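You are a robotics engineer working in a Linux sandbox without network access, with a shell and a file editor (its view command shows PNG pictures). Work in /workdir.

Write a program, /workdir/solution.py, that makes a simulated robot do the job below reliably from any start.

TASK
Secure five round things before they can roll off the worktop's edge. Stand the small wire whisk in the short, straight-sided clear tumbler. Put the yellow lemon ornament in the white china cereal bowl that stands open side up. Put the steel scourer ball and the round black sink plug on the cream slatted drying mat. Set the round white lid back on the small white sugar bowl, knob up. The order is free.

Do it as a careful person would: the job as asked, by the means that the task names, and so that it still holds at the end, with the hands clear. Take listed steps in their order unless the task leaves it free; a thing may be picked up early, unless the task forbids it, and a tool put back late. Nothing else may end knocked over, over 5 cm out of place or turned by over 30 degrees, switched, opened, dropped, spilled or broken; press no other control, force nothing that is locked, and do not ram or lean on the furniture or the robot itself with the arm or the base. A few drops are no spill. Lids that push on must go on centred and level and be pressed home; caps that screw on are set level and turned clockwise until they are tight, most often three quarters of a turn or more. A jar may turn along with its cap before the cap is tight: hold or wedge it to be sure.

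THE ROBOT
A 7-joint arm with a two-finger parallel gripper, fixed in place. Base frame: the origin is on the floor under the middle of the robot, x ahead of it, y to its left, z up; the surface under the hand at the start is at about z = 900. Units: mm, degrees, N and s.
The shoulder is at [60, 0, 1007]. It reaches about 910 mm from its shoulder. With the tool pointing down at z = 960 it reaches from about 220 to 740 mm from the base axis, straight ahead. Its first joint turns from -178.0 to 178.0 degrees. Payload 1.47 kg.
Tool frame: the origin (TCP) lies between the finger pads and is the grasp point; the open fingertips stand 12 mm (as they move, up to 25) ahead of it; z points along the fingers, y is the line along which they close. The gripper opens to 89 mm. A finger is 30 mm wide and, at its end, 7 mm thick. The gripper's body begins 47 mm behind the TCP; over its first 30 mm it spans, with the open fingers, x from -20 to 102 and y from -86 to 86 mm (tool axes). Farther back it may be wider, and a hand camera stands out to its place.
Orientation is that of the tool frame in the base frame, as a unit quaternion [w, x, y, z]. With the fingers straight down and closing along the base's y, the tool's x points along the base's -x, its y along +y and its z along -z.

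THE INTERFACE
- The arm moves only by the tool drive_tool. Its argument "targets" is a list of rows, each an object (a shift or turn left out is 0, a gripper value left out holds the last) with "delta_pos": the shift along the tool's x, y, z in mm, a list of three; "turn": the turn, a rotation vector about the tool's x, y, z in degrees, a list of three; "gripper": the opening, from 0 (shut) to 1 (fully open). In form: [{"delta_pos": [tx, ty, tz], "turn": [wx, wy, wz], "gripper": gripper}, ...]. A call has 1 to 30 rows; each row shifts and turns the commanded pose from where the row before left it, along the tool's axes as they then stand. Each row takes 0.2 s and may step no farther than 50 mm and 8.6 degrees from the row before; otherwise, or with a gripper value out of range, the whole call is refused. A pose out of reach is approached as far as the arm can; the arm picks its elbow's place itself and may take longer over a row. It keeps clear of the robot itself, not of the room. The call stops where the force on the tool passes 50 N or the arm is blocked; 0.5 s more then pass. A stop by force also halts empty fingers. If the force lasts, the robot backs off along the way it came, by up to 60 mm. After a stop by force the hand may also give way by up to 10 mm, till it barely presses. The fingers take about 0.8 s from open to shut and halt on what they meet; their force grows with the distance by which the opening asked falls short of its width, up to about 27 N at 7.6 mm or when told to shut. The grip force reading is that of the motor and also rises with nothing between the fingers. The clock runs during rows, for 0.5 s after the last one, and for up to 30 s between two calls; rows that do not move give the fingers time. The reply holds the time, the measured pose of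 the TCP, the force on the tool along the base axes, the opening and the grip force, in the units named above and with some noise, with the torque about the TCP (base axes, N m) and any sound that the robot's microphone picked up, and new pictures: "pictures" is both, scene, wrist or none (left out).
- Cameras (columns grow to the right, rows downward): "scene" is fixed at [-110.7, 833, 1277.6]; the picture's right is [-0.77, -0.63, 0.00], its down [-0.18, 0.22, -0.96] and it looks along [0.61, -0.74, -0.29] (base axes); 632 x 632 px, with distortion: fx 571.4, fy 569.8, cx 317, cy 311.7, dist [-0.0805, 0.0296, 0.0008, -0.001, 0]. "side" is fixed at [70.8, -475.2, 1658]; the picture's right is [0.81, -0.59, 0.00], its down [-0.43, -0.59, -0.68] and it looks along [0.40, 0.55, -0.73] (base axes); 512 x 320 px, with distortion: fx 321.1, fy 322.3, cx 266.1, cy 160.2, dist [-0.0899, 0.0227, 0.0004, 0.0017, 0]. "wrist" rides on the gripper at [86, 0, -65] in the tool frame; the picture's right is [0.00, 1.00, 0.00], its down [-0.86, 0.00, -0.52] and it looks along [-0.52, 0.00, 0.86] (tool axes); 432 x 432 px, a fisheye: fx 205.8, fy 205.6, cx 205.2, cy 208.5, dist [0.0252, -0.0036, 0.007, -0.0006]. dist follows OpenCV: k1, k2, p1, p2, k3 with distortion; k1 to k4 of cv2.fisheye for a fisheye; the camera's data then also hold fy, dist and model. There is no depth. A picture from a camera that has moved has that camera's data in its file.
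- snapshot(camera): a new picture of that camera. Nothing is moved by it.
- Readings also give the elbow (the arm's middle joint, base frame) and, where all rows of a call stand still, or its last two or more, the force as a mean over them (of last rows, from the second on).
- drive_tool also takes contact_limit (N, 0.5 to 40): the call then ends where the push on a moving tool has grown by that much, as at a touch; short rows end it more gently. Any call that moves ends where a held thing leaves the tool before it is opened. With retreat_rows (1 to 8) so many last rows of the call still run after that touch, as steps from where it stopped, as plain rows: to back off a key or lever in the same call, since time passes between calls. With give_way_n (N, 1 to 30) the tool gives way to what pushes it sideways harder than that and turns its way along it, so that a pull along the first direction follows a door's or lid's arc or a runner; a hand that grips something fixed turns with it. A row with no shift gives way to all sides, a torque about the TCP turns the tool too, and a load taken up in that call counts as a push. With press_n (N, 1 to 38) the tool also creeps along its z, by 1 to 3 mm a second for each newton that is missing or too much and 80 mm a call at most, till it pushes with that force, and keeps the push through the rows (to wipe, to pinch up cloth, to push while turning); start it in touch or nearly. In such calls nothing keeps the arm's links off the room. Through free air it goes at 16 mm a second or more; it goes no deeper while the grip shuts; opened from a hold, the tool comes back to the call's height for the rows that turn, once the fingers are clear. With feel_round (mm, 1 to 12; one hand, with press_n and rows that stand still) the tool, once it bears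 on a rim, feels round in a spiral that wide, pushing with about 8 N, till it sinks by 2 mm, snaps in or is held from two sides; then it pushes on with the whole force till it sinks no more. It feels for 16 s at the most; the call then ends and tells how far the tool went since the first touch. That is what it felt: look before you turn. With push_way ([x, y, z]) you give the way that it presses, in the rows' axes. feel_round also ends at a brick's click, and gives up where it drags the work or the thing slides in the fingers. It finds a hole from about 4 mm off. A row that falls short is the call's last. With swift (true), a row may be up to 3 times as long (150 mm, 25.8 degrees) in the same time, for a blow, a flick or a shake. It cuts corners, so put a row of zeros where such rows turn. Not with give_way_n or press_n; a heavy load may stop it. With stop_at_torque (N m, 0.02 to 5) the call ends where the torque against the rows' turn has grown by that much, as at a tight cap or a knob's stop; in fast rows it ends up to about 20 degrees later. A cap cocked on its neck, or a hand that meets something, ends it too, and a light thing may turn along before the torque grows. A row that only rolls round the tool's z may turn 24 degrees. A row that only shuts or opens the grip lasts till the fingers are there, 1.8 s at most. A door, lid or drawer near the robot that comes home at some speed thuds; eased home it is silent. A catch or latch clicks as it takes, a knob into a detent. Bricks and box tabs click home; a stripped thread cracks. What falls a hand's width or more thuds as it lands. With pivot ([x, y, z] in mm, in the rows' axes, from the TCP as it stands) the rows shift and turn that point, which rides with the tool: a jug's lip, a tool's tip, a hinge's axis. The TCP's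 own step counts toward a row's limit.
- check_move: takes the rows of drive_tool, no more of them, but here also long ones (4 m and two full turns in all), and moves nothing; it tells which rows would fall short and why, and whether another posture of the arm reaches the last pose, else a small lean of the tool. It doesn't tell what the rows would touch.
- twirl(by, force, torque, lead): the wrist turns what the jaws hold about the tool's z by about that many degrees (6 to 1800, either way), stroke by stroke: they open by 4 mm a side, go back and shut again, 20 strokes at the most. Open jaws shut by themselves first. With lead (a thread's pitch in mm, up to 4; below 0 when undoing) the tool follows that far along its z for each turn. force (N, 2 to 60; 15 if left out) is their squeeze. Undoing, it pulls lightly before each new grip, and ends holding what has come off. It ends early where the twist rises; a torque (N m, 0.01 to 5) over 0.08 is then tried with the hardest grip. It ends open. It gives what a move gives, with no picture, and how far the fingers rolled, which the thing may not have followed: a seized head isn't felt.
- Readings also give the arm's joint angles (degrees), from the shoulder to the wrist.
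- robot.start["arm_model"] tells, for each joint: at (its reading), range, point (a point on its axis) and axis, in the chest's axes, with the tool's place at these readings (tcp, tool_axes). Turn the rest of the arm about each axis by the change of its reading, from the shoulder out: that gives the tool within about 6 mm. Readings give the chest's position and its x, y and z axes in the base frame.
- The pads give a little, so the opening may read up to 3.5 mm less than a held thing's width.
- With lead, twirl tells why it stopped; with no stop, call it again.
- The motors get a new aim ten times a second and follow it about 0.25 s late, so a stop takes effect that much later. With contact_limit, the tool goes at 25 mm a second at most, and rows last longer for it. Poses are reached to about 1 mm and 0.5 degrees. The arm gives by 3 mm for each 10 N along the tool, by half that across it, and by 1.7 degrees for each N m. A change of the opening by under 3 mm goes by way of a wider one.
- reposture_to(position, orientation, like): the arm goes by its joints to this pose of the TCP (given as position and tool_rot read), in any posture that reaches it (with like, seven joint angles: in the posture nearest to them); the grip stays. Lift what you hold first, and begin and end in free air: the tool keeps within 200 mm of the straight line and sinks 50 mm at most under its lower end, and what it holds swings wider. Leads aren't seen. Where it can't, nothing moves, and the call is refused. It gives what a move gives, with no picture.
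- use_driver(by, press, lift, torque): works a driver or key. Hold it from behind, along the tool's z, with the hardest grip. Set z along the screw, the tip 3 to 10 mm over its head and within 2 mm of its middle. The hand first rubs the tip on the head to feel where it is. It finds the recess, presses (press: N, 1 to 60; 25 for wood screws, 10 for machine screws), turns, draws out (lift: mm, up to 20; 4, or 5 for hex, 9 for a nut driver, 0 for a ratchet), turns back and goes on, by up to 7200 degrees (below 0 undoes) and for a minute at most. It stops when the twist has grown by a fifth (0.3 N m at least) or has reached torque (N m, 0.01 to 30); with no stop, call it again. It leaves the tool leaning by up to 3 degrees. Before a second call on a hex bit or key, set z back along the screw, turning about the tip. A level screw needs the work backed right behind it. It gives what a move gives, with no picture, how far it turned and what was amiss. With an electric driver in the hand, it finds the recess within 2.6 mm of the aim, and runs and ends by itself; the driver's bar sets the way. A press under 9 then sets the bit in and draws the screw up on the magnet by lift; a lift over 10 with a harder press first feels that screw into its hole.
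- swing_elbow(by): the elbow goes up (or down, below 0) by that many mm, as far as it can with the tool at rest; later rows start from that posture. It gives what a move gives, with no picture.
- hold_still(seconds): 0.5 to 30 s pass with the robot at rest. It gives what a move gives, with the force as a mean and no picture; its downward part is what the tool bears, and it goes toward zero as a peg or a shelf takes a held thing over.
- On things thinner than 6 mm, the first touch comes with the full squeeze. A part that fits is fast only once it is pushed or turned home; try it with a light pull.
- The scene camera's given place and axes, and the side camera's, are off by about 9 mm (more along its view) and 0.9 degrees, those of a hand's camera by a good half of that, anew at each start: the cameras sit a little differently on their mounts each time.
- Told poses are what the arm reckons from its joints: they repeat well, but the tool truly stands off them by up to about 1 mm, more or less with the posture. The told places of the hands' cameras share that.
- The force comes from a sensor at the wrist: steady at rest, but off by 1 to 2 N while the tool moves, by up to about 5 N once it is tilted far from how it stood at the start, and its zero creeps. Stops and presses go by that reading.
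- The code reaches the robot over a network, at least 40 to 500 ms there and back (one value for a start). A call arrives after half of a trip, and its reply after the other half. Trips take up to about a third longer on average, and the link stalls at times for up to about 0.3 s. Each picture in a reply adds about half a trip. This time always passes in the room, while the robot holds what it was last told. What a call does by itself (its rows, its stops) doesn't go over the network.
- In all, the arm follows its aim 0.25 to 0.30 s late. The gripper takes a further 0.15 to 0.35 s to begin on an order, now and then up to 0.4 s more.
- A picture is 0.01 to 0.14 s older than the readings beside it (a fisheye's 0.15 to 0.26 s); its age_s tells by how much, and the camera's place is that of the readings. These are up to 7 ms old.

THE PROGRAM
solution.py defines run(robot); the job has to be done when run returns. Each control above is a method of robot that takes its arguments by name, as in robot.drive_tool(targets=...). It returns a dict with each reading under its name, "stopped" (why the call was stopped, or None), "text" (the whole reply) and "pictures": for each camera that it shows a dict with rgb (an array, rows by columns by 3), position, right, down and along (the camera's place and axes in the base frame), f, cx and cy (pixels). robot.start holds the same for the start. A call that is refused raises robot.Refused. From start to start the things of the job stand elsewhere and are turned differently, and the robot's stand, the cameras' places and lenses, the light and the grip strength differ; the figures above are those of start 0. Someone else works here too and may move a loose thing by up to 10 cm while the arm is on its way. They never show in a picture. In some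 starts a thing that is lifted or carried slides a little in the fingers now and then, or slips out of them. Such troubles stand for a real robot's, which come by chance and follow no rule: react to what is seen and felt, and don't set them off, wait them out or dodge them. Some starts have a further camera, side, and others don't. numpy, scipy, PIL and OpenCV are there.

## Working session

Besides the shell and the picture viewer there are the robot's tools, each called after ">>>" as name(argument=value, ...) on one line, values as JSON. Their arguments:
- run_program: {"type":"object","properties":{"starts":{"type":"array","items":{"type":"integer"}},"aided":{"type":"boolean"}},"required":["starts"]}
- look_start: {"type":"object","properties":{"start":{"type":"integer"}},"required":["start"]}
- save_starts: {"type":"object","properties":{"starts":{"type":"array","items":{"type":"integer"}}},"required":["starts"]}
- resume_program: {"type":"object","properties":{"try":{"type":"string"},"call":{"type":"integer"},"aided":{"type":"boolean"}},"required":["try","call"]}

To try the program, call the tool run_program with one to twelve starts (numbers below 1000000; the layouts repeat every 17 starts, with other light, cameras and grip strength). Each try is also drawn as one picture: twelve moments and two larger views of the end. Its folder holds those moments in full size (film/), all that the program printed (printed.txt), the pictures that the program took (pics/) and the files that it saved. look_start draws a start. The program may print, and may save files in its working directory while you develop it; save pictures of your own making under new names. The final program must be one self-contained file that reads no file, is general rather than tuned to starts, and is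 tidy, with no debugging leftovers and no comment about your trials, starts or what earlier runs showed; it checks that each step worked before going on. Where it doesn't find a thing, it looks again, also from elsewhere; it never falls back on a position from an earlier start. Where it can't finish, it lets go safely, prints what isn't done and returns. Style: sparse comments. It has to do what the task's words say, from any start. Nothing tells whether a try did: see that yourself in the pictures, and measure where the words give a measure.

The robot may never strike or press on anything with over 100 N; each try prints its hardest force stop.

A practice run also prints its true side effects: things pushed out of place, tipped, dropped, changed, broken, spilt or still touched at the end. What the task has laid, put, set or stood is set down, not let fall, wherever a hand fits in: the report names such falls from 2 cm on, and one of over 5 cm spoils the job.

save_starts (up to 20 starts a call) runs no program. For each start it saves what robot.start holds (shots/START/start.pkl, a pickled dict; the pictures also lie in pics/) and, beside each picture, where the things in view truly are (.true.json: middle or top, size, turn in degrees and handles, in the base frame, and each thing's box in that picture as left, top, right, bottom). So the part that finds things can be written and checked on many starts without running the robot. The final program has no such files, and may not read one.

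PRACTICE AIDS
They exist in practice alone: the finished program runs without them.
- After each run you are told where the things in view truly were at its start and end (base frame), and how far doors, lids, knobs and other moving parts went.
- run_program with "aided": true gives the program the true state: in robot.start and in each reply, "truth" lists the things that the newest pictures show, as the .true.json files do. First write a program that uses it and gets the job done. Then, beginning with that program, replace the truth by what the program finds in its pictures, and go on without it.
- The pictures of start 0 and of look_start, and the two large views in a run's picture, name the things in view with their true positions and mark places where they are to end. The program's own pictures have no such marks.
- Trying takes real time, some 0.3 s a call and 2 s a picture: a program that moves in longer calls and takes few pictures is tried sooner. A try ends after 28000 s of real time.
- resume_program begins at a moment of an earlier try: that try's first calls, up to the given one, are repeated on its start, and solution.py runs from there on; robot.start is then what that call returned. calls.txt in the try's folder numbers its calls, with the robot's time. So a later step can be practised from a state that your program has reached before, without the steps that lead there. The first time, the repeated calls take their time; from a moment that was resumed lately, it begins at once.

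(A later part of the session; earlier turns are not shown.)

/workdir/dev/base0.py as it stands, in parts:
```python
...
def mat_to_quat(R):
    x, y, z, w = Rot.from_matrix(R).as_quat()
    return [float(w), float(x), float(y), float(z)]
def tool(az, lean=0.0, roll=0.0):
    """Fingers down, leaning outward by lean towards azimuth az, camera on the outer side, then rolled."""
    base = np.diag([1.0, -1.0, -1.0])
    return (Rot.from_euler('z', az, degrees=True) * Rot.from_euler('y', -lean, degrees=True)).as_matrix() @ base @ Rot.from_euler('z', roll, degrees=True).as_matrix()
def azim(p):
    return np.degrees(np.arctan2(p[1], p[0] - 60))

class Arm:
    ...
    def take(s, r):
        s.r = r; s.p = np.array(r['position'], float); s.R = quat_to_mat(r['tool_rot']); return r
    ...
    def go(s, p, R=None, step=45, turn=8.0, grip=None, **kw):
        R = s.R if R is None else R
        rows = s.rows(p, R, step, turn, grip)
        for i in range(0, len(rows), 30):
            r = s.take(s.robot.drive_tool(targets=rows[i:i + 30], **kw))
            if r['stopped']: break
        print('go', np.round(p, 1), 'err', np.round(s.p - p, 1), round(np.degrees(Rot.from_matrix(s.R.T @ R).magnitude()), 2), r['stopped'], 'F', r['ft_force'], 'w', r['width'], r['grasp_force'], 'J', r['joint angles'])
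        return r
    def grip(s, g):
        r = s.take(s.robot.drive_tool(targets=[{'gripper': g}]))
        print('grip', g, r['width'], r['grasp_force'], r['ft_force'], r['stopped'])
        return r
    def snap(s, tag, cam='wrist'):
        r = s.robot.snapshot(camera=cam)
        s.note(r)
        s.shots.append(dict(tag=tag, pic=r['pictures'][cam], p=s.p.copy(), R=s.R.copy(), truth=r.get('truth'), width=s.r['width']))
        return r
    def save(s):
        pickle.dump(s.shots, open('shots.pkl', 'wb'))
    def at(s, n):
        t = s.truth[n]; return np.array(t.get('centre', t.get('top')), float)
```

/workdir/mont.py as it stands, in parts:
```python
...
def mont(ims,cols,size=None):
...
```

View /workdir/v/a.png

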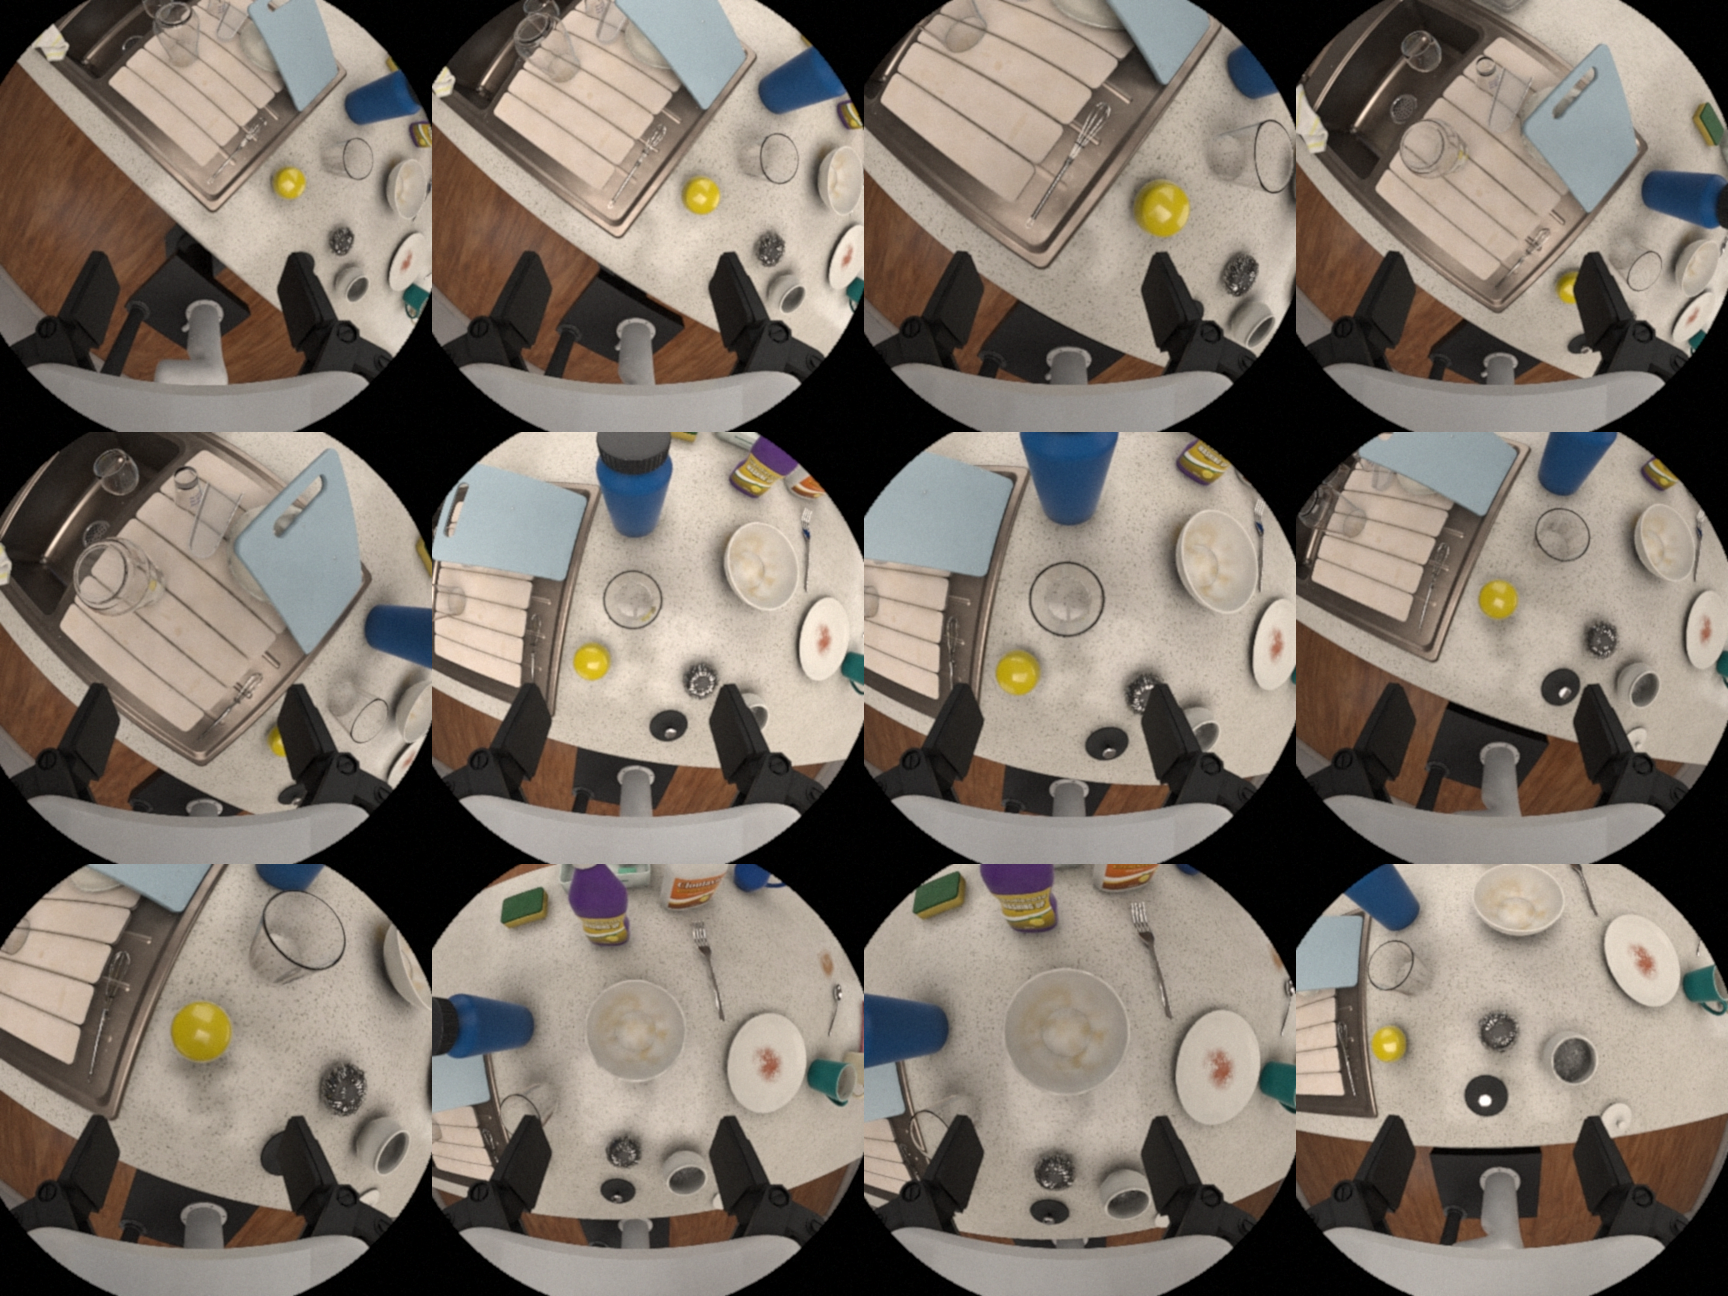

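View /workdir/v/b.png

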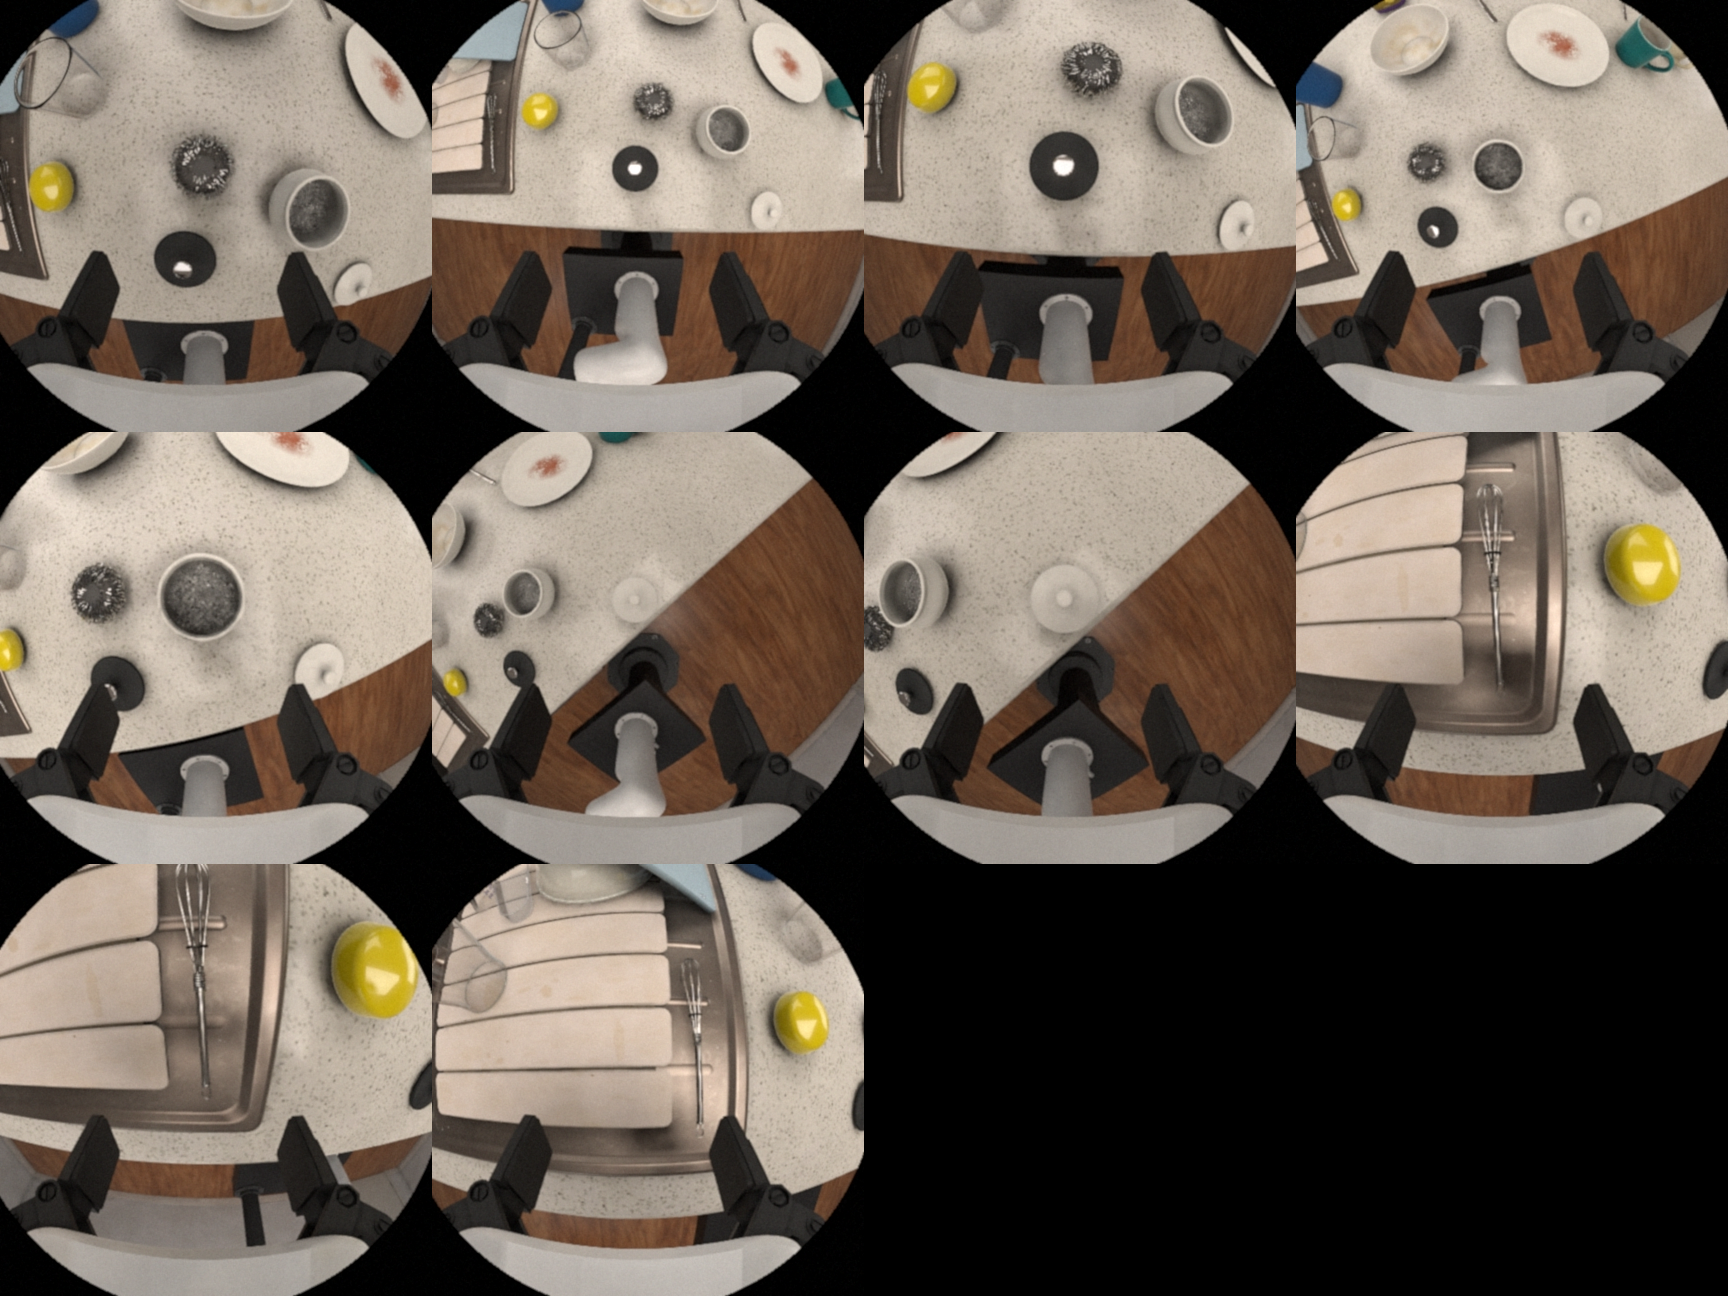

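```bash
cd /workdir; cat > vis.py <<'E'
import numpy as np, cv2
def project(pic, P):
    d = np.asarray(P, float) - pic['position']
    x, y, z = d @ pic['right'], d @ pic['down'], d @ pic['along']
    k = pic['dist']
    if pic['model'] == 'fisheye':
        r = np.hypot(x, y) + 1e-9; t = np.arctan2(r, z); t2 = t * t
        s = t * (1 + t2 * (k[0] + t2 * (k[1] + t2 * (k[2] + t2 * k[3])))) / r
        u, v = x * s, y * s
    else:
        a, b = x / z, y / z; r2 = a * a + b * b
        s = 1 + r2 * (k[0] + r2 * (k[1] + r2 * k[4]))
        u = a * s + 2 * k[2] * a * b + k[3] * (r2 + 2 * a * a); v = b * s + k[2] * (r2 + 2 * b * b) + 2 * k[3] * a * b
    return np.stack([pic['cx'] + pic['f'] * u, pic['cy'] + pic['fy'] * v], -1)
def plane(pic, o, ex, ey, w, h, res):
    gx, gy = np.meshgrid((np.arange(int(w / res)) - int(w / res) / 2) * res, (np.arange(int(h / res)) - int(h / res) / 2) * res)
    P = np.asarray(o, float) + gx[..., None] * np.array(ex, float) + gy[..., None] * np.array(ey, float)
    uv = project(pic, P).astype(np.float32)
    return cv2.remap(np.ascontiguousarray(pic['rgb'][..., ::-1]), uv[..., 0], uv[..., 1], cv2.INTER_CUBIC)
def grid(im, res, step=10):
    im = im.copy(); h, w = im.shape[:2]
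    for k in range(-50, 51):
        x = int(round(w / 2 + k * step / res)); y = int(round(h / 2 + k * step / res))
        L = 14 if k % 5 == 0 else 6
        cv2.line(im, (x, 0), (x, L), (0, 0, 255)); cv2.line(im, (0, y), (L, y), (0, 0, 255))
        cv2.line(im, (x, h // 2 - 2), (x, h // 2 + 2), (0, 0, 255)); cv2.line(im, (w // 2 - 2, y), (w // 2 + 2, y), (0, 0, 255))
    return im
def top(pic, c, w, h, res): return grid(plane(pic, c, (0, -1, 0), (-1, 0, 0), w, h, res), res)
def vert(pic, c, w, h, res):
    d = np.array(c, float) - pic['position']; d[2] = 0; d /= np.linalg.norm(d)
    return grid(plane(pic, c, (d[1], -d[0], 0), (0, 0, -1), w, h, res), res)
E
python3 -c "
import pickle
from vis import *; from mont import *
S=pickle.load(open('runs/002_start0/shots.pkl','rb'))
ims=[top(S[i]['pic'],(477,307,907),130,280,0.33) for i in (2,19,20,21)]
cv2.imwrite('v/a.png',mont(ims,4))
"
```

```text
(no output)
```

View /workdir/v/a.png

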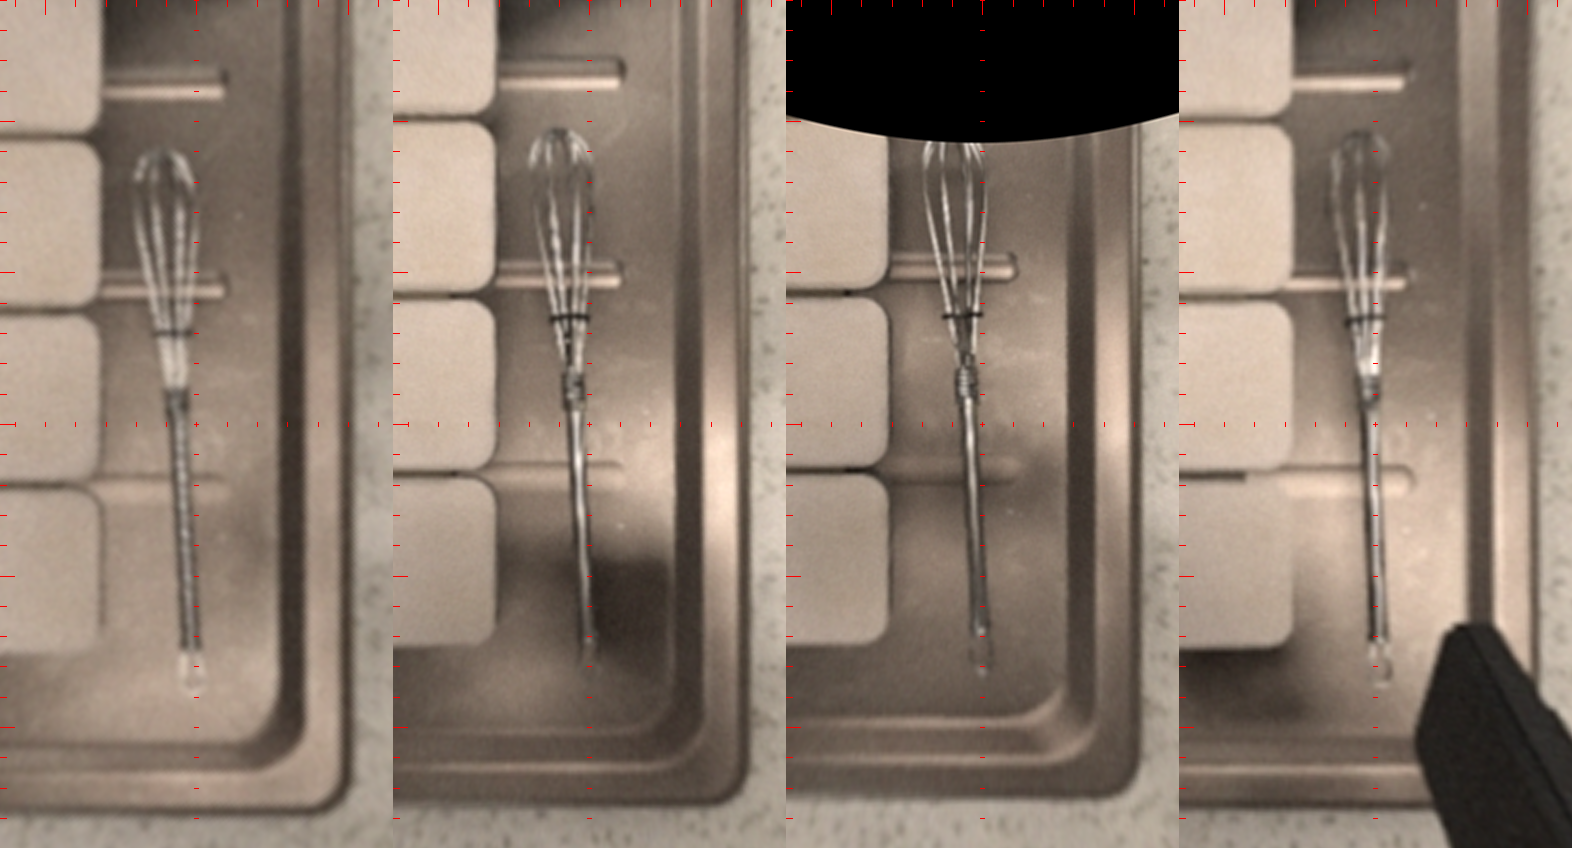

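```bash
cd /workdir; cat > dev/x2.py <<'E'

def run(robot):
    a = Arm(robot)
    az = azim(a.p)
    r = robot.reposture_to(position=[60 + 420 * np.cos(np.radians(az)), 420 * np.sin(np.radians(az)), 1230], orientation=mat_to_quat(tool(az, 20)), like=[az, 0, 0, 80, 0, 60, 0])
    a.take(r)
    a.go([400, 130, 1100], tool(0, 0))
    def show(t, r): print(t, r['time_s'], r['position'], r['tool_rot'], r['ft_force'], r['width'], r['grasp_force'], r['stopped'])
    for i in range(4):
        show('still', robot.drive_tool(targets=[{}]))
    for i in range(3):
        show('fw', robot.drive_tool(targets=[{'delta_pos': [40, 0, 0]}] * 3))
        show('still', robot.drive_tool(targets=[{}]))
        show('bk', robot.drive_tool(targets=[{'delta_pos': [-40, 0, 0]}] * 3))
    a.take(robot.hold_still(seconds=0.5))
    for g in (1.0, 0.85, 0.6, 0.4, 0.25, 0.12, 0.0):
        a.go([390, 110, 945], tool(0, 0), grip=g)
        a.grip(g)
        a.snap('g%.2f' % g)
        r = a.take(robot.drive_tool(targets=[{'delta_pos': [0, 0, 2.0]}] * 25, contact_limit=3))
        show('touch %.2f' % g, r)
        if g == 1.0: print(r['text'])
        show('still', a.take(robot.drive_tool(targets=[{}] * 2)))
        show('up', a.take(robot.drive_tool(targets=[{'delta_pos': [0, 0, -10]}])))
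    a.grip(1)
    a.go([400, 130, 1100])
    print(robot.check_move(targets=[{'delta_pos': [500, 0, 0]}]))
    print(robot.check_move(targets=[{'delta_pos': [100, 0, 0]}]))
    for n in ['tumbler', 'lemon ornament', 'dirty bowl', 'steel scourer', 'sink plug', 'sugar bowl', 'sugar bowl lid']:
        c = a.at(n)
    # low side views
    for p, az in (([400, 110, 960], 0), ([400, 100, 960], 25), ([400, -100, 960], 0), ([420, -230, 960], 0), ([620, -30, 980], 0)):
        a.go([a.p[0], a.p[1], 1080]); a.go([p[0], p[1], 1080], tool(az, 0)); a.go(p); robot.hold_still(seconds=0.5); a.snap('low')
    a.go([a.p[0], a.p[1], 1080])
    a.save()
E
cat dev/base0.py dev/x2.py > solution.py
```

```text
(no output)
```

>>> run_program(starts=[0], aided=true)

```text
start 0: the program ran to its end; ended at 117 s after 88 calls; force stops 0; side effects: none; picture: runs/003_start0/film.png
truly, at the start (base frame, mm): mini whisk middle [477.0, 307.0, 908.0], turned -87.0 degrees; tumbler middle [628.0, 141.0, 946.0], turned 103.0 degrees; lemon ornament middle [507.0, 188.0, 923.0], turned 91.0 degrees; dirty bowl top [744.0, -55.0, 908.0], turned 88.0 degrees; steel scourer middle [517.0, -15.0, 917.0], turned -2.0 degrees; drying mat top [590.0, 450.0, 914.0], turned -90.0 degrees; sink plug middle [401.0, 12.0, 916.0], turned -64.0 degrees; sugar bowl lid middle [335.0, -253.0, 918.0], turned -73.0 degrees; sugar bowl middle [470.0, -131.0, 932.0], turned -94.0 degrees
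truly, at the end (base frame, mm): mini whisk middle [477.0, 307.0, 908.0], turned -87.0 degrees; tumbler middle [628.0, 141.0, 946.0], turned 103.0 degrees; lemon ornament middle [507.0, 188.0, 923.0], turned 91.0 degrees; dirty bowl top [744.0, -55.0, 908.0], turned 88.0 degrees; steel scourer middle [517.0, -15.0, 917.0], turned -2.0 degrees; drying mat top [590.0, 450.0, 914.0], turned -90.0 degrees; sink plug middle [401.0, 12.0, 916.0], turned -64.0 degrees; sugar bowl lid middle [335.0, -253.0, 918.0], turned -73.0 degrees; sugar bowl middle [470.0, -131.0, 932.0], turned -94.0 degrees; cereal bowl middle [744.0, -55.0, 934.0], turned 88.0 degrees; bottle cap middle [780.0, 176.0, 1096.0], turned -90.0 degrees; drink bottle middle [780.0, 176.0, 1002.0], turned -90.0 degrees; pull spout middle [930.0, -20.0, 1119.0], slid to -0.0 (shut 0.0, open 5.0); washing-up liquid middle [930.0, -20.0, 1012.0], turned -100.0 degrees; side plate middle [670.0, -315.0, 910.0], turned -90.0 degrees; fork middle [850.0, -200.0, 911.0], turned 10.0 degrees
truly, parts that move: mat slat turns from 0 (shut) to 178 (open) degrees: 1.6 at the start, 1.6 to 1.6 on the way, 1.6 at the end; mat slat turns from 0 (shut) to 178 (open) degrees: 1.6 at the start, 1.6 to 1.6 on the way, 1.6 at the end; mat slat turns from 0 (shut) to 178 (open) degrees: 0.1 at the start, 0.1 to 0.1 on the way, 0.1 at the end; start button slides from 0 (shut) to 2 (open) mm: -0 at the start, -0 to -0 on the way, -0 at the end; power button slides from 0 (shut) to 2 (open) mm: -0 at the start, -0 to -0 on the way, -0 at the end; cutlery drawer slides from 0 (shut) to 420 (open) mm: 0 at the start, 0 to 0 on the way, 0 at the end; pull spout slides from 0 (shut) to 5 (open) mm: -0 at the start, -0 to -0 on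 the way, -0 at the end
7.0], 'size': [238.0, 166.0, 8.0], 'yaw': -90.0, 'tilt': 38, 'foot_top_z': [901.0, 1053.0]}, {'name': 'mat slat', 'centre': [542.0, 474.0, 908.0], 'moves': 'turns', 'axis': [0.0, 1.0, 0.0], 'pivot': [569.0, 474.0, 913.0], 'now': 0.1, 'shut_open': [0.0, 178.0]}, {'name': 'cereal bowl', 'centre': [744.0, -55.0, 934.0], 'size': [150.0, 148.0, 68.0], 'yaw': 88.0, 'tilt': 0, 'foot_top_z': [900.0, 968.0]}], 'pictures': {}}
go [ 400.   130.4 1080. ] err [ 0.   0.  -0.6] 0.26 None F [0.3, 0.4, -0.3] w 88.8 0.0 J [26.5, -22.6, -4.4, 120.7, -1.8, 81.4, 22.8]
go [ 400  110 1080] err [0.1 0.7 0.3] 0.32 None F [0.2, 0.1, -0.2] w 88.8 0.0 J [25.6, -23.4, -6.1, 121.0, -2.2, 82.4, 20.3]
go [400 110 960] err [-0.1 -1.1 -0.1] 0.26 None F [0.1, 0.2, -0.4] w 88.8 0.0 J [24.5, -21.2, -6.3, 139.0, -2.3, 62.4, 19.8]
go [ 399.9  108.9 1080. ] err [-0.6  0.9  0.1] 0.36 None F [0.6, 0.4, -0.4] w 88.8 0.1 J [26.4, -23.8, -6.8, 121.3, -2.6, 82.3, 20.5]
go [ 400  100 1080] err [ 0.2 -0.4  0.2] 0.21 None F [0.3, 0.3, -0.2] w 88.8 0.0 J [29.9, -24.5, -10.6, 121.7, -4.6, 82.5, -4.4]
go [400 100 960] err [ 0.5 -0.6  0. ] 0.16 None F [0.6, 0.3, 0.0] w 88.8 0.1 J [28.7, -22.2, -11.3, 139.6, -5.0, 62.4, -4.5]
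go [ 400.5   99.4 1080. ] err [-0.5 -0.1 -0.4] 0.23 None F [0.4, 0.2, -0.2] w 88.8 0.1 J [30.3, -24.8, -10.9, 122.0, -4.7, 82.3, -4.0]
go [ 400 -100 1080] err [-0.1 -0.3 -0.2] 0.36 None F [0.3, 0.3, -0.4] w 88.8 0.2 J [17.3, -27.2, -25.9, 121.2, -11.6, 83.9, -4.9]
go [ 400 -100  960] err [ 0.8 -0.1  0.7] 0.2 None F [0.2, 0.2, 0.0] w 88.8 0.1 J [15.7, -24.7, -28.8, 138.9, -13.0, 64.0, -5.2]
go [ 400.8 -100.1 1080. ] err [-0.5  0.3 -0.5] 0.38 None F [0.5, 0.1, -0.3] w 88.8 0.2 J [17.1, -27.3, -25.7, 121.4, -11.6, 83.7, -4.9]
go [ 420 -230 1080] err [-0.7  1.  -0.3] 0.41 None F [0.3, 0.3, -0.2] w 88.8 0.1 J [14.0, -14.3, -40.7, 109.5, -9.2, 81.3, -24.2]
go [ 420 -230  960] err [-0.7 -0.6  0.4] 0.32 None F [0.2, 0.0, -0.2] w 88.8 0.0 J [12.7, -10.5, -43.2, 126.3, -7.9, 61.7, -26.0]
go [ 419.3 -230.6 1080. ] err [ 0.1  0.4 -0.3] 0.16 None F [0.2, 0.1, -0.1] w 88.8 0.1 J [15.0, -14.2, -41.7, 109.2, -9.4, 81.5, -24.3]
go [ 620  -30 1080] err [0.4 0.  0.4] 0.28 None F [0.3, -0.1, 0.3] w 88.8 0.1 J [20.7, 20.0, -31.0, 75.3, 10.1, 87.5, -9.3]
go [620 -30 980] err [-0.2 -0.2 -1.1] 0.11 None F [0.3, 0.1, -0.2] w 88.8 0.0 J [24.2, 19.9, -32.6, 92.6, 11.2, 71.0, -10.6]
go [ 619.8  -30.2 1080. ] err [ 0.2  1.  -0.5] 0.11 None F [0.4, 0.1, -0.6] w 88.8 0.0 J [21.7, 20.0, -32.2, 75.8, 10.5, 87.3, -9.6]
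```

```bash
cd /workdir; grep -v '^go' runs/003_start0/printed.txt | cut -c1-420; python3 -c "
import pickle
from vis import *; from mont import *
S=pickle.load(open('runs/003_start0/shots.pkl','rb'))
T={}
for s in S+pickle.load(open('runs/002_start0/shots.pkl','rb')):
    for t in s['truth']: T[t['name']]=t
for t in T.values(): print({k:v for k,v in t.items() if k!='box'})
ims=[s['pic']['rgb'][...,::-1] for s in S]
cv2.imwrite('v/a.png',mont(ims,4))
"
```

```text
still 6.5 [400.1, 130.5, 1100.0] [-0.002, 1.0, -0.002, -0.002] [0.3, 0.0, 0.0] 88.8 0.0 None
still 7.4 [400.1, 130.5, 1100.0] [-0.002, 1.0, -0.002, -0.002] [0.4, -0.1, 0.0] 88.8 0.0 None
still 8.3 [400.1, 130.5, 1100.0] [-0.002, 1.0, -0.002, -0.002] [0.2, 0.1, -0.1] 88.8 0.1 None
still 9.3 [400.1, 130.5, 1100.0] [-0.002, 1.0, -0.002, -0.002] [0.3, 0.1, 0.1] 88.8 0.1 None
fw 10.6 [520.7, 130.1, 1099.5] [-0.003, 1.0, -0.001, -0.001] [0.6, -0.1, 0.0] 88.8 0.1 None
still 11.5 [520.5, 130.4, 1099.3] [-0.003, 1.0, -0.001, 0.0] [0.1, 0.2, -0.2] 88.8 0.1 None
bk 13.0 [400.0, 130.2, 1099.3] [-0.003, 1.0, -0.001, 0.001] [0.2, 0.0, -0.2] 88.8 0.1 None
fw 14.4 [520.4, 130.5, 1099.5] [-0.003, 1.0, -0.001, -0.001] [0.3, 0.4, -0.3] 88.8 0.0 None
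still 15.4 [520.4, 130.4, 1099.6] [-0.003, 1.0, -0.001, 0.0] [0.4, 0.3, -0.2] 88.8 0.1 None
bk 17.6 [400.2, 130.1, 1099.9] [-0.003, 1.0, -0.001, 0.0] [0.2, 0.4, -0.1] 88.8 0.1 None
fw 19.7 [519.6, 130.6, 1100.8] [-0.003, 1.0, -0.001, 0.0] [0.4, 0.0, -0.1] 88.8 0.0 None
still 21.4 [519.9, 130.7, 1099.7] [-0.003, 1.0, -0.001, 0.0] [0.1, 0.0, -0.3] 88.8 0.1 None
bk 22.9 [399.7, 130.5, 1099.8] [-0.003, 1.0, -0.001, 0.001] [0.3, 0.1, 0.3] 88.8 0.2 None
grip 1.0 88.8 0.1 [0.4, 0.1, -0.1] None
touch 1.00 31.3 [390.2, 109.9, 911.4] [0.002, 1.0, 0.0, 0.0] [0.4, 0.3, 0.3] 88.8 0.1 stopped in row 19: the force on the tool changed by as much as was asked; the commanded pose now lies on the row's line, as far along as the tool got
time_s: 31.3
position: [390.2, 109.9, 911.4]
tool_rot: [0.002, 1.0, 0.0, 0.0]
ft_force: [0.4, 0.3, 0.3]
moment: [-0.01, 0.06, -0.01]
width: 88.8
grasp_force: 0.1
joint angles: [28.7, -19.8, -9.8, 146.2, -4.3, 53.5, 22.0]
elbow: [19.8, -31.8, 1299.9]
joints allow a turn about the tool's z of: [190.0, -240.0]
chest position: [0.0, -0.0, 1006.9]
chest axes: [[1.0, 0.0, 0.0], [0.0, 1.0, 0.0], [0.0, 0.0, 1.0]]
stopped in row 19: the force on the tool changed by as much as was asked; the commanded pose now lies on the row's line, as far along as the tool got
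still 32.5 [390.2, 109.9, 911.4] [0.002, 1.0, 0.0, 0.0] [0.4, 0.2, 0.3] 88.8 0.0 None
up 33.4 [389.6, 109.7, 921.8] [0.002, 1.0, 0.0, 0.001] [0.4, 0.3, 0.0] 88.8 0.1 None
grip 0.85 76.0 0.0 [0.7, 0.1, 0.1] None
touch 0.85 40.1 [390.2, 109.7, 916.4] [-0.001, 1.0, 0.0, -0.002] [0.2, 0.2, 0.6] 76.0 0.3 stopped in row 17: the force on the tool changed by as much as was asked; the commanded pose now lies on the row's line, as far along as the tool got
still 41.2 [390.3, 109.7, 916.4] [-0.001, 1.0, 0.0, -0.002] [0.2, 0.0, 0.2] 76.0 0.2 None
up 42.1 [390.3, 109.7, 926.6] [-0.002, 1.0, 0.0, -0.001] [0.7, 0.0, 0.1] 76.0 0.1 None
grip 0.6 52.8 0.0 [0.4, 0.4, 0.0] None
touch 0.60 48.2 [390.2, 110.6, 921.7] [0.002, 1.0, 0.0, 0.001] [0.2, -0.1, 0.5] 52.8 0.1 stopped in row 14: the force on the tool changed by as much as was asked; the commanded pose now lies on the row's line, as far along as the tool got
still 49.3 [390.2, 110.6, 921.7] [0.002, 1.0, 0.0, 0.001] [0.3, 0.1, 0.6] 52.8 0.0 None
up 50.2 [389.7, 110.4, 931.3] [0.002, 1.0, 0.0, 0.002] [0.5, 0.5, -0.3] 52.8 0.0 None
grip 0.4 36.0 0.1 [0.4, 0.2, -0.1] None
touch 0.40 56.2 [391.0, 110.0, 923.6] [-0.001, 1.0, 0.0, -0.002] [0.3, 0.1, 0.4] 36.0 0.2 stopped in row 13: the force on the tool changed by as much as was asked; the commanded pose now lies on the row's line, as far along as the tool got
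still 57.4 [391.0, 110.0, 923.6] [-0.001, 1.0, 0.0, -0.002] [0.3, 0.1, -0.1] 36.0 0.1 None
up 58.3 [390.3, 109.7, 933.1] [-0.002, 1.0, 0.0, -0.002] [0.3, 0.1, -0.4] 36.0 0.1 None
grip 0.25 22.1 0.1 [0.3, 0.1, -0.3] None
touch 0.25 64.1 [390.6, 109.8, 924.5] [0.002, 1.0, 0.0, 0.0] [0.2, -0.1, 0.2] 22.1 0.0 stopped in row 13: the force on the tool changed by as much as was asked; the commanded pose now lies on the row's line, as far along as the tool got
still 65.3 [390.6, 109.8, 924.5] [0.003, 1.0, 0.0, 0.0] [0.4, 0.1, -0.2] 22.1 0.0 None
up 66.2 [389.6, 109.7, 934.6] [0.003, 1.0, 0.0, 0.001] [0.1, 0.1, -0.2] 22.1 0.1 None
grip 0.12 10.9 0.0 [0.4, 0.2, -0.3] None
touch 0.12 72.0 [390.2, 110.3, 924.2] [-0.001, 1.0, 0.0, -0.003] [0.2, 0.2, 0.3] 10.9 0.0 stopped in row 12: the force on the tool changed by as much as was asked; the commanded pose now lies on the row's line, as far along as the tool got
still 73.1 [390.2, 110.3, 924.2] [-0.001, 1.0, 0.0, -0.003] [0.4, 0.1, 0.0] 10.9 0.0 None
up 74.0 [390.2, 110.5, 934.1] [-0.001, 1.0, 0.0, -0.003] [0.3, 0.3, -0.4] 10.9 0.0 None
grip 0.0 0.0 21.9 [0.3, 0.0, -0.3] None
touch 0.00 80.0 [390.3, 109.8, 923.5] [0.0, 1.0, 0.0, 0.004] [0.0, -0.2, 0.7] 0.0 22.5 stopped in row 13: the force on the tool changed by as much as was asked; the commanded pose now lies on the row's line, as far along as the tool got
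still 81.1 [390.4, 109.9, 923.5] [-0.001, 1.0, 0.0, 0.004] [0.5, -0.1, 0.4] 0.0 21.7 None
up 82.0 [390.4, 109.6, 933.9] [-0.001, 1.0, 0.0, 0.004] [0.1, 0.1, -0.1] 0.0 21.7 None
grip 1 88.8 0.0 [0.2, 0.2, -0.3] None
{'stopped': None, 'text': 'would fall short: row 1 (row 1: the arm is stretched; short by 224.0 mm and 0.0 degrees; no clear posture reaches the last pose from here)', 'would fall short': 'row 1 (row 1: the arm is stretched; short by 224.0 mm and 0.0 degrees; no clear posture reaches the last pose from here)', 'truth': [{'name': 'mini whisk', 'centre': [477.0, 307.0, 908.0], 'size': [19.0, 176.0, 19.0], 'yaw': -87.0,
{'stopped': None, 'text': 'every row is in reach', 'every row is in reach': '', 'truth': [{'name': 'mini whisk', 'centre': [477.0, 307.0, 908.0], 'size': [19.0, 176.0, 19.0], 'yaw': -87.0, 'tilt': 3, 'foot_top_z': [894.0, 922.0]}, {'name': 'tumbler', 'centre': [628.0, 141.0, 946.0], 'size': [80.0, 78.0, 92.0], 'yaw': 103.0, 'tilt': 0, 'foot_top_z': [900.0, 992.0]}, {'name': 'lemon ornament', 'centre': [507.0, 188.0, 
{'name': 'mini whisk', 'centre': [477.0, 307.0, 908.0], 'size': [19.0, 176.0, 19.0], 'yaw': -87.0, 'tilt': 3, 'foot_top_z': [894.0, 922.0]}
{'name': 'tumbler', 'centre': [628.0, 141.0, 946.0], 'size': [80.0, 78.0, 92.0], 'yaw': 103.0, 'tilt': 0, 'foot_top_z': [900.0, 992.0]}
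{'name': 'lemon ornament', 'centre': [507.0, 188.0, 923.0], 'size': [69.0, 69.0, 46.0], 'yaw': 91.0, 'tilt': 0, 'foot_top_z': [900.0, 946.0]}
{'name': 'dirty bowl', 'top': [744.0, -55.0, 908.0], 'size': [54.0, 54.0], 'yaw': 88.0}
{'name': 'steel scourer', 'centre': [517.0, -15.0, 917.0], 'size': [74.0, 74.0, 35.0], 'yaw': -2.0, 'tilt': 0, 'foot_top_z': [900.0, 935.0]}
{'name': 'drying mat', 'top': [590.0, 450.0, 914.0], 'size': [260.0, 340.0], 'yaw': -90.0}
{'name': 'sink plug', 'centre': [401.0, 12.0, 916.0], 'size': [81.0, 81.0, 32.0], 'yaw': -64.0, 'tilt': 0, 'foot_top_z': [900.0, 932.0]}
{'name': 'sugar bowl lid', 'centre': [335.0, -253.0, 918.0], 'size': [78.0, 78.0, 36.0], 'yaw': -73.0, 'tilt': 0, 'foot_top_z': [900.0, 936.0], 'handles': [[335.0, -253.0, 932.0]]}
{'name': 'sugar bowl', 'centre': [470.0, -131.0, 932.0], 'size': [89.0, 89.0, 65.0], 'yaw': -94.0, 'tilt': 0, 'foot_top_z': [900.0, 965.0]}
{'name': 'start button', 'centre': [266.0, 314.0, 718.0], 'handles': [[265.0, 314.0, 718.0]], 'moves': 'slides', 'axis': [1.0, 0.0, 0.0], 'now': -0.0, 'shut_open': [0.0, 2.0]}
{'name': 'power button', 'centre': [266.0, 341.0, 718.0], 'handles': [[265.0, 341.0, 718.0]], 'moves': 'slides', 'axis': [1.0, 0.0, 0.0], 'now': -0.0, 'shut_open': [0.0, 2.0]}
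{'name': 'mat slat', 'centre': [651.0, 474.0, 908.0], 'moves': 'turns', 'axis': [0.0, -1.0, 0.0], 'pivot': [624.0, 474.0, 914.0], 'now': -0.1, 'shut_open': [0.0, 178.0]}
{'name': 'cereal bowl', 'centre': [744.0, -55.0, 934.0], 'size': [150.0, 148.0, 68.0], 'yaw': 88.0, 'tilt': 0, 'foot_top_z': [900.0, 968.0]}
{'name': 'drink bottle', 'centre': [780.0, 176.0, 1002.0], 'size': [87.0, 87.0, 205.0], 'yaw': -90.0, 'tilt': 0, 'foot_top_z': [900.0, 1105.0]}
{'name': 'side plate', 'centre': [670.0, -315.0, 910.0], 'size': [200.0, 197.0, 20.0], 'yaw': -90.0, 'tilt': 0, 'foot_top_z': [900.0, 920.0]}
{'name': 'cutlery drawer', 'centre': [523.0, -394.0, 726.0], 'handles': [[327.0, -390.0, 823.0]], 'moves': 'slides', 'axis': [-1.0, 0.0, 0.0], 'now': 0.0, 'shut_open': [0.0, 420.0]}
{'name': 'mug', 'centre': [620.0, -485.0, 947.0], 'size': [116.0, 78.0, 95.0], 'yaw': -150.0, 'tilt': 0, 'foot_top_z': [900.0, 995.0], 'handles': [[573.0, -512.0, 955.0]]}
{'name': 'bottle cap', 'centre': [780.0, 176.0, 1096.0], 'size': [68.0, 68.0, 24.0], 'yaw': -90.0, 'tilt': 0, 'foot_top_z': [1084.0, 1108.0]}
{'name': 'washing-up liquid', 'centre': [930.0, -20.0, 1012.0], 'size': [78.0, 50.0, 225.0], 'yaw': -100.0, 'tilt': 0, 'foot_top_z': [900.0, 1125.0]}
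{'name': 'fork', 'centre': [850.0, -200.0, 911.0], 'size': [195.0, 25.0, 22.0], 'yaw': 10.0, 'tilt': 0, 'foot_top_z': [900.0, 922.0], 'handles': [[823.0, -205.0, 907.0]]}
{'name': 'pull spout', 'centre': [930.0, -20.0, 1119.0], 'handles': [[930.0, -20.0, 1120.0]], 'moves': 'slides', 'axis': [0.0, 0.0, 1.0], 'now': -0.0, 'shut_open': [0.0, 5.0]}
{'name': 'tulip glass', 'centre': [554.0, 531.0, 980.0], 'size': [77.0, 75.0, 133.0], 'yaw': -90.0, 'tilt': 180, 'foot_top_z': [913.0, 1046.0]}
{'name': 'stone drying mat', 'centre': [597.0, 474.0, 908.0], 'size': [284.0, 51.0, 10.0], 'yaw': -90.0, 'tilt': 0, 'foot_top_z': [903.0, 913.0]}
{'name': 'chopping board', 'centre': [717.0, 365.0, 977.0], 'size': [238.0, 166.0, 8.0], 'yaw': -90.0, 'tilt': 38, 'foot_top_z': [901.0, 1053.0]}
{'name': 'bowl', 'centre': [716.0, 414.0, 949.0], 'size': [151.0, 149.0, 72.0], 'yaw': -90.0, 'tilt': 180, 'foot_top_z': [913.0, 985.0]}
{'name': 'spray bottle trigger', 'centre': [997.0, -136.0, 1125.0], 'handles': [[995.0, -129.0, 1120.0]], 'moves': 'turns', 'axis': [-0.94, -0.34, 0.0], 'pivot': [999.0, -140.0, 1148.0], 'now': -0.0, 'shut_open': [0.0, 20.0]}
```

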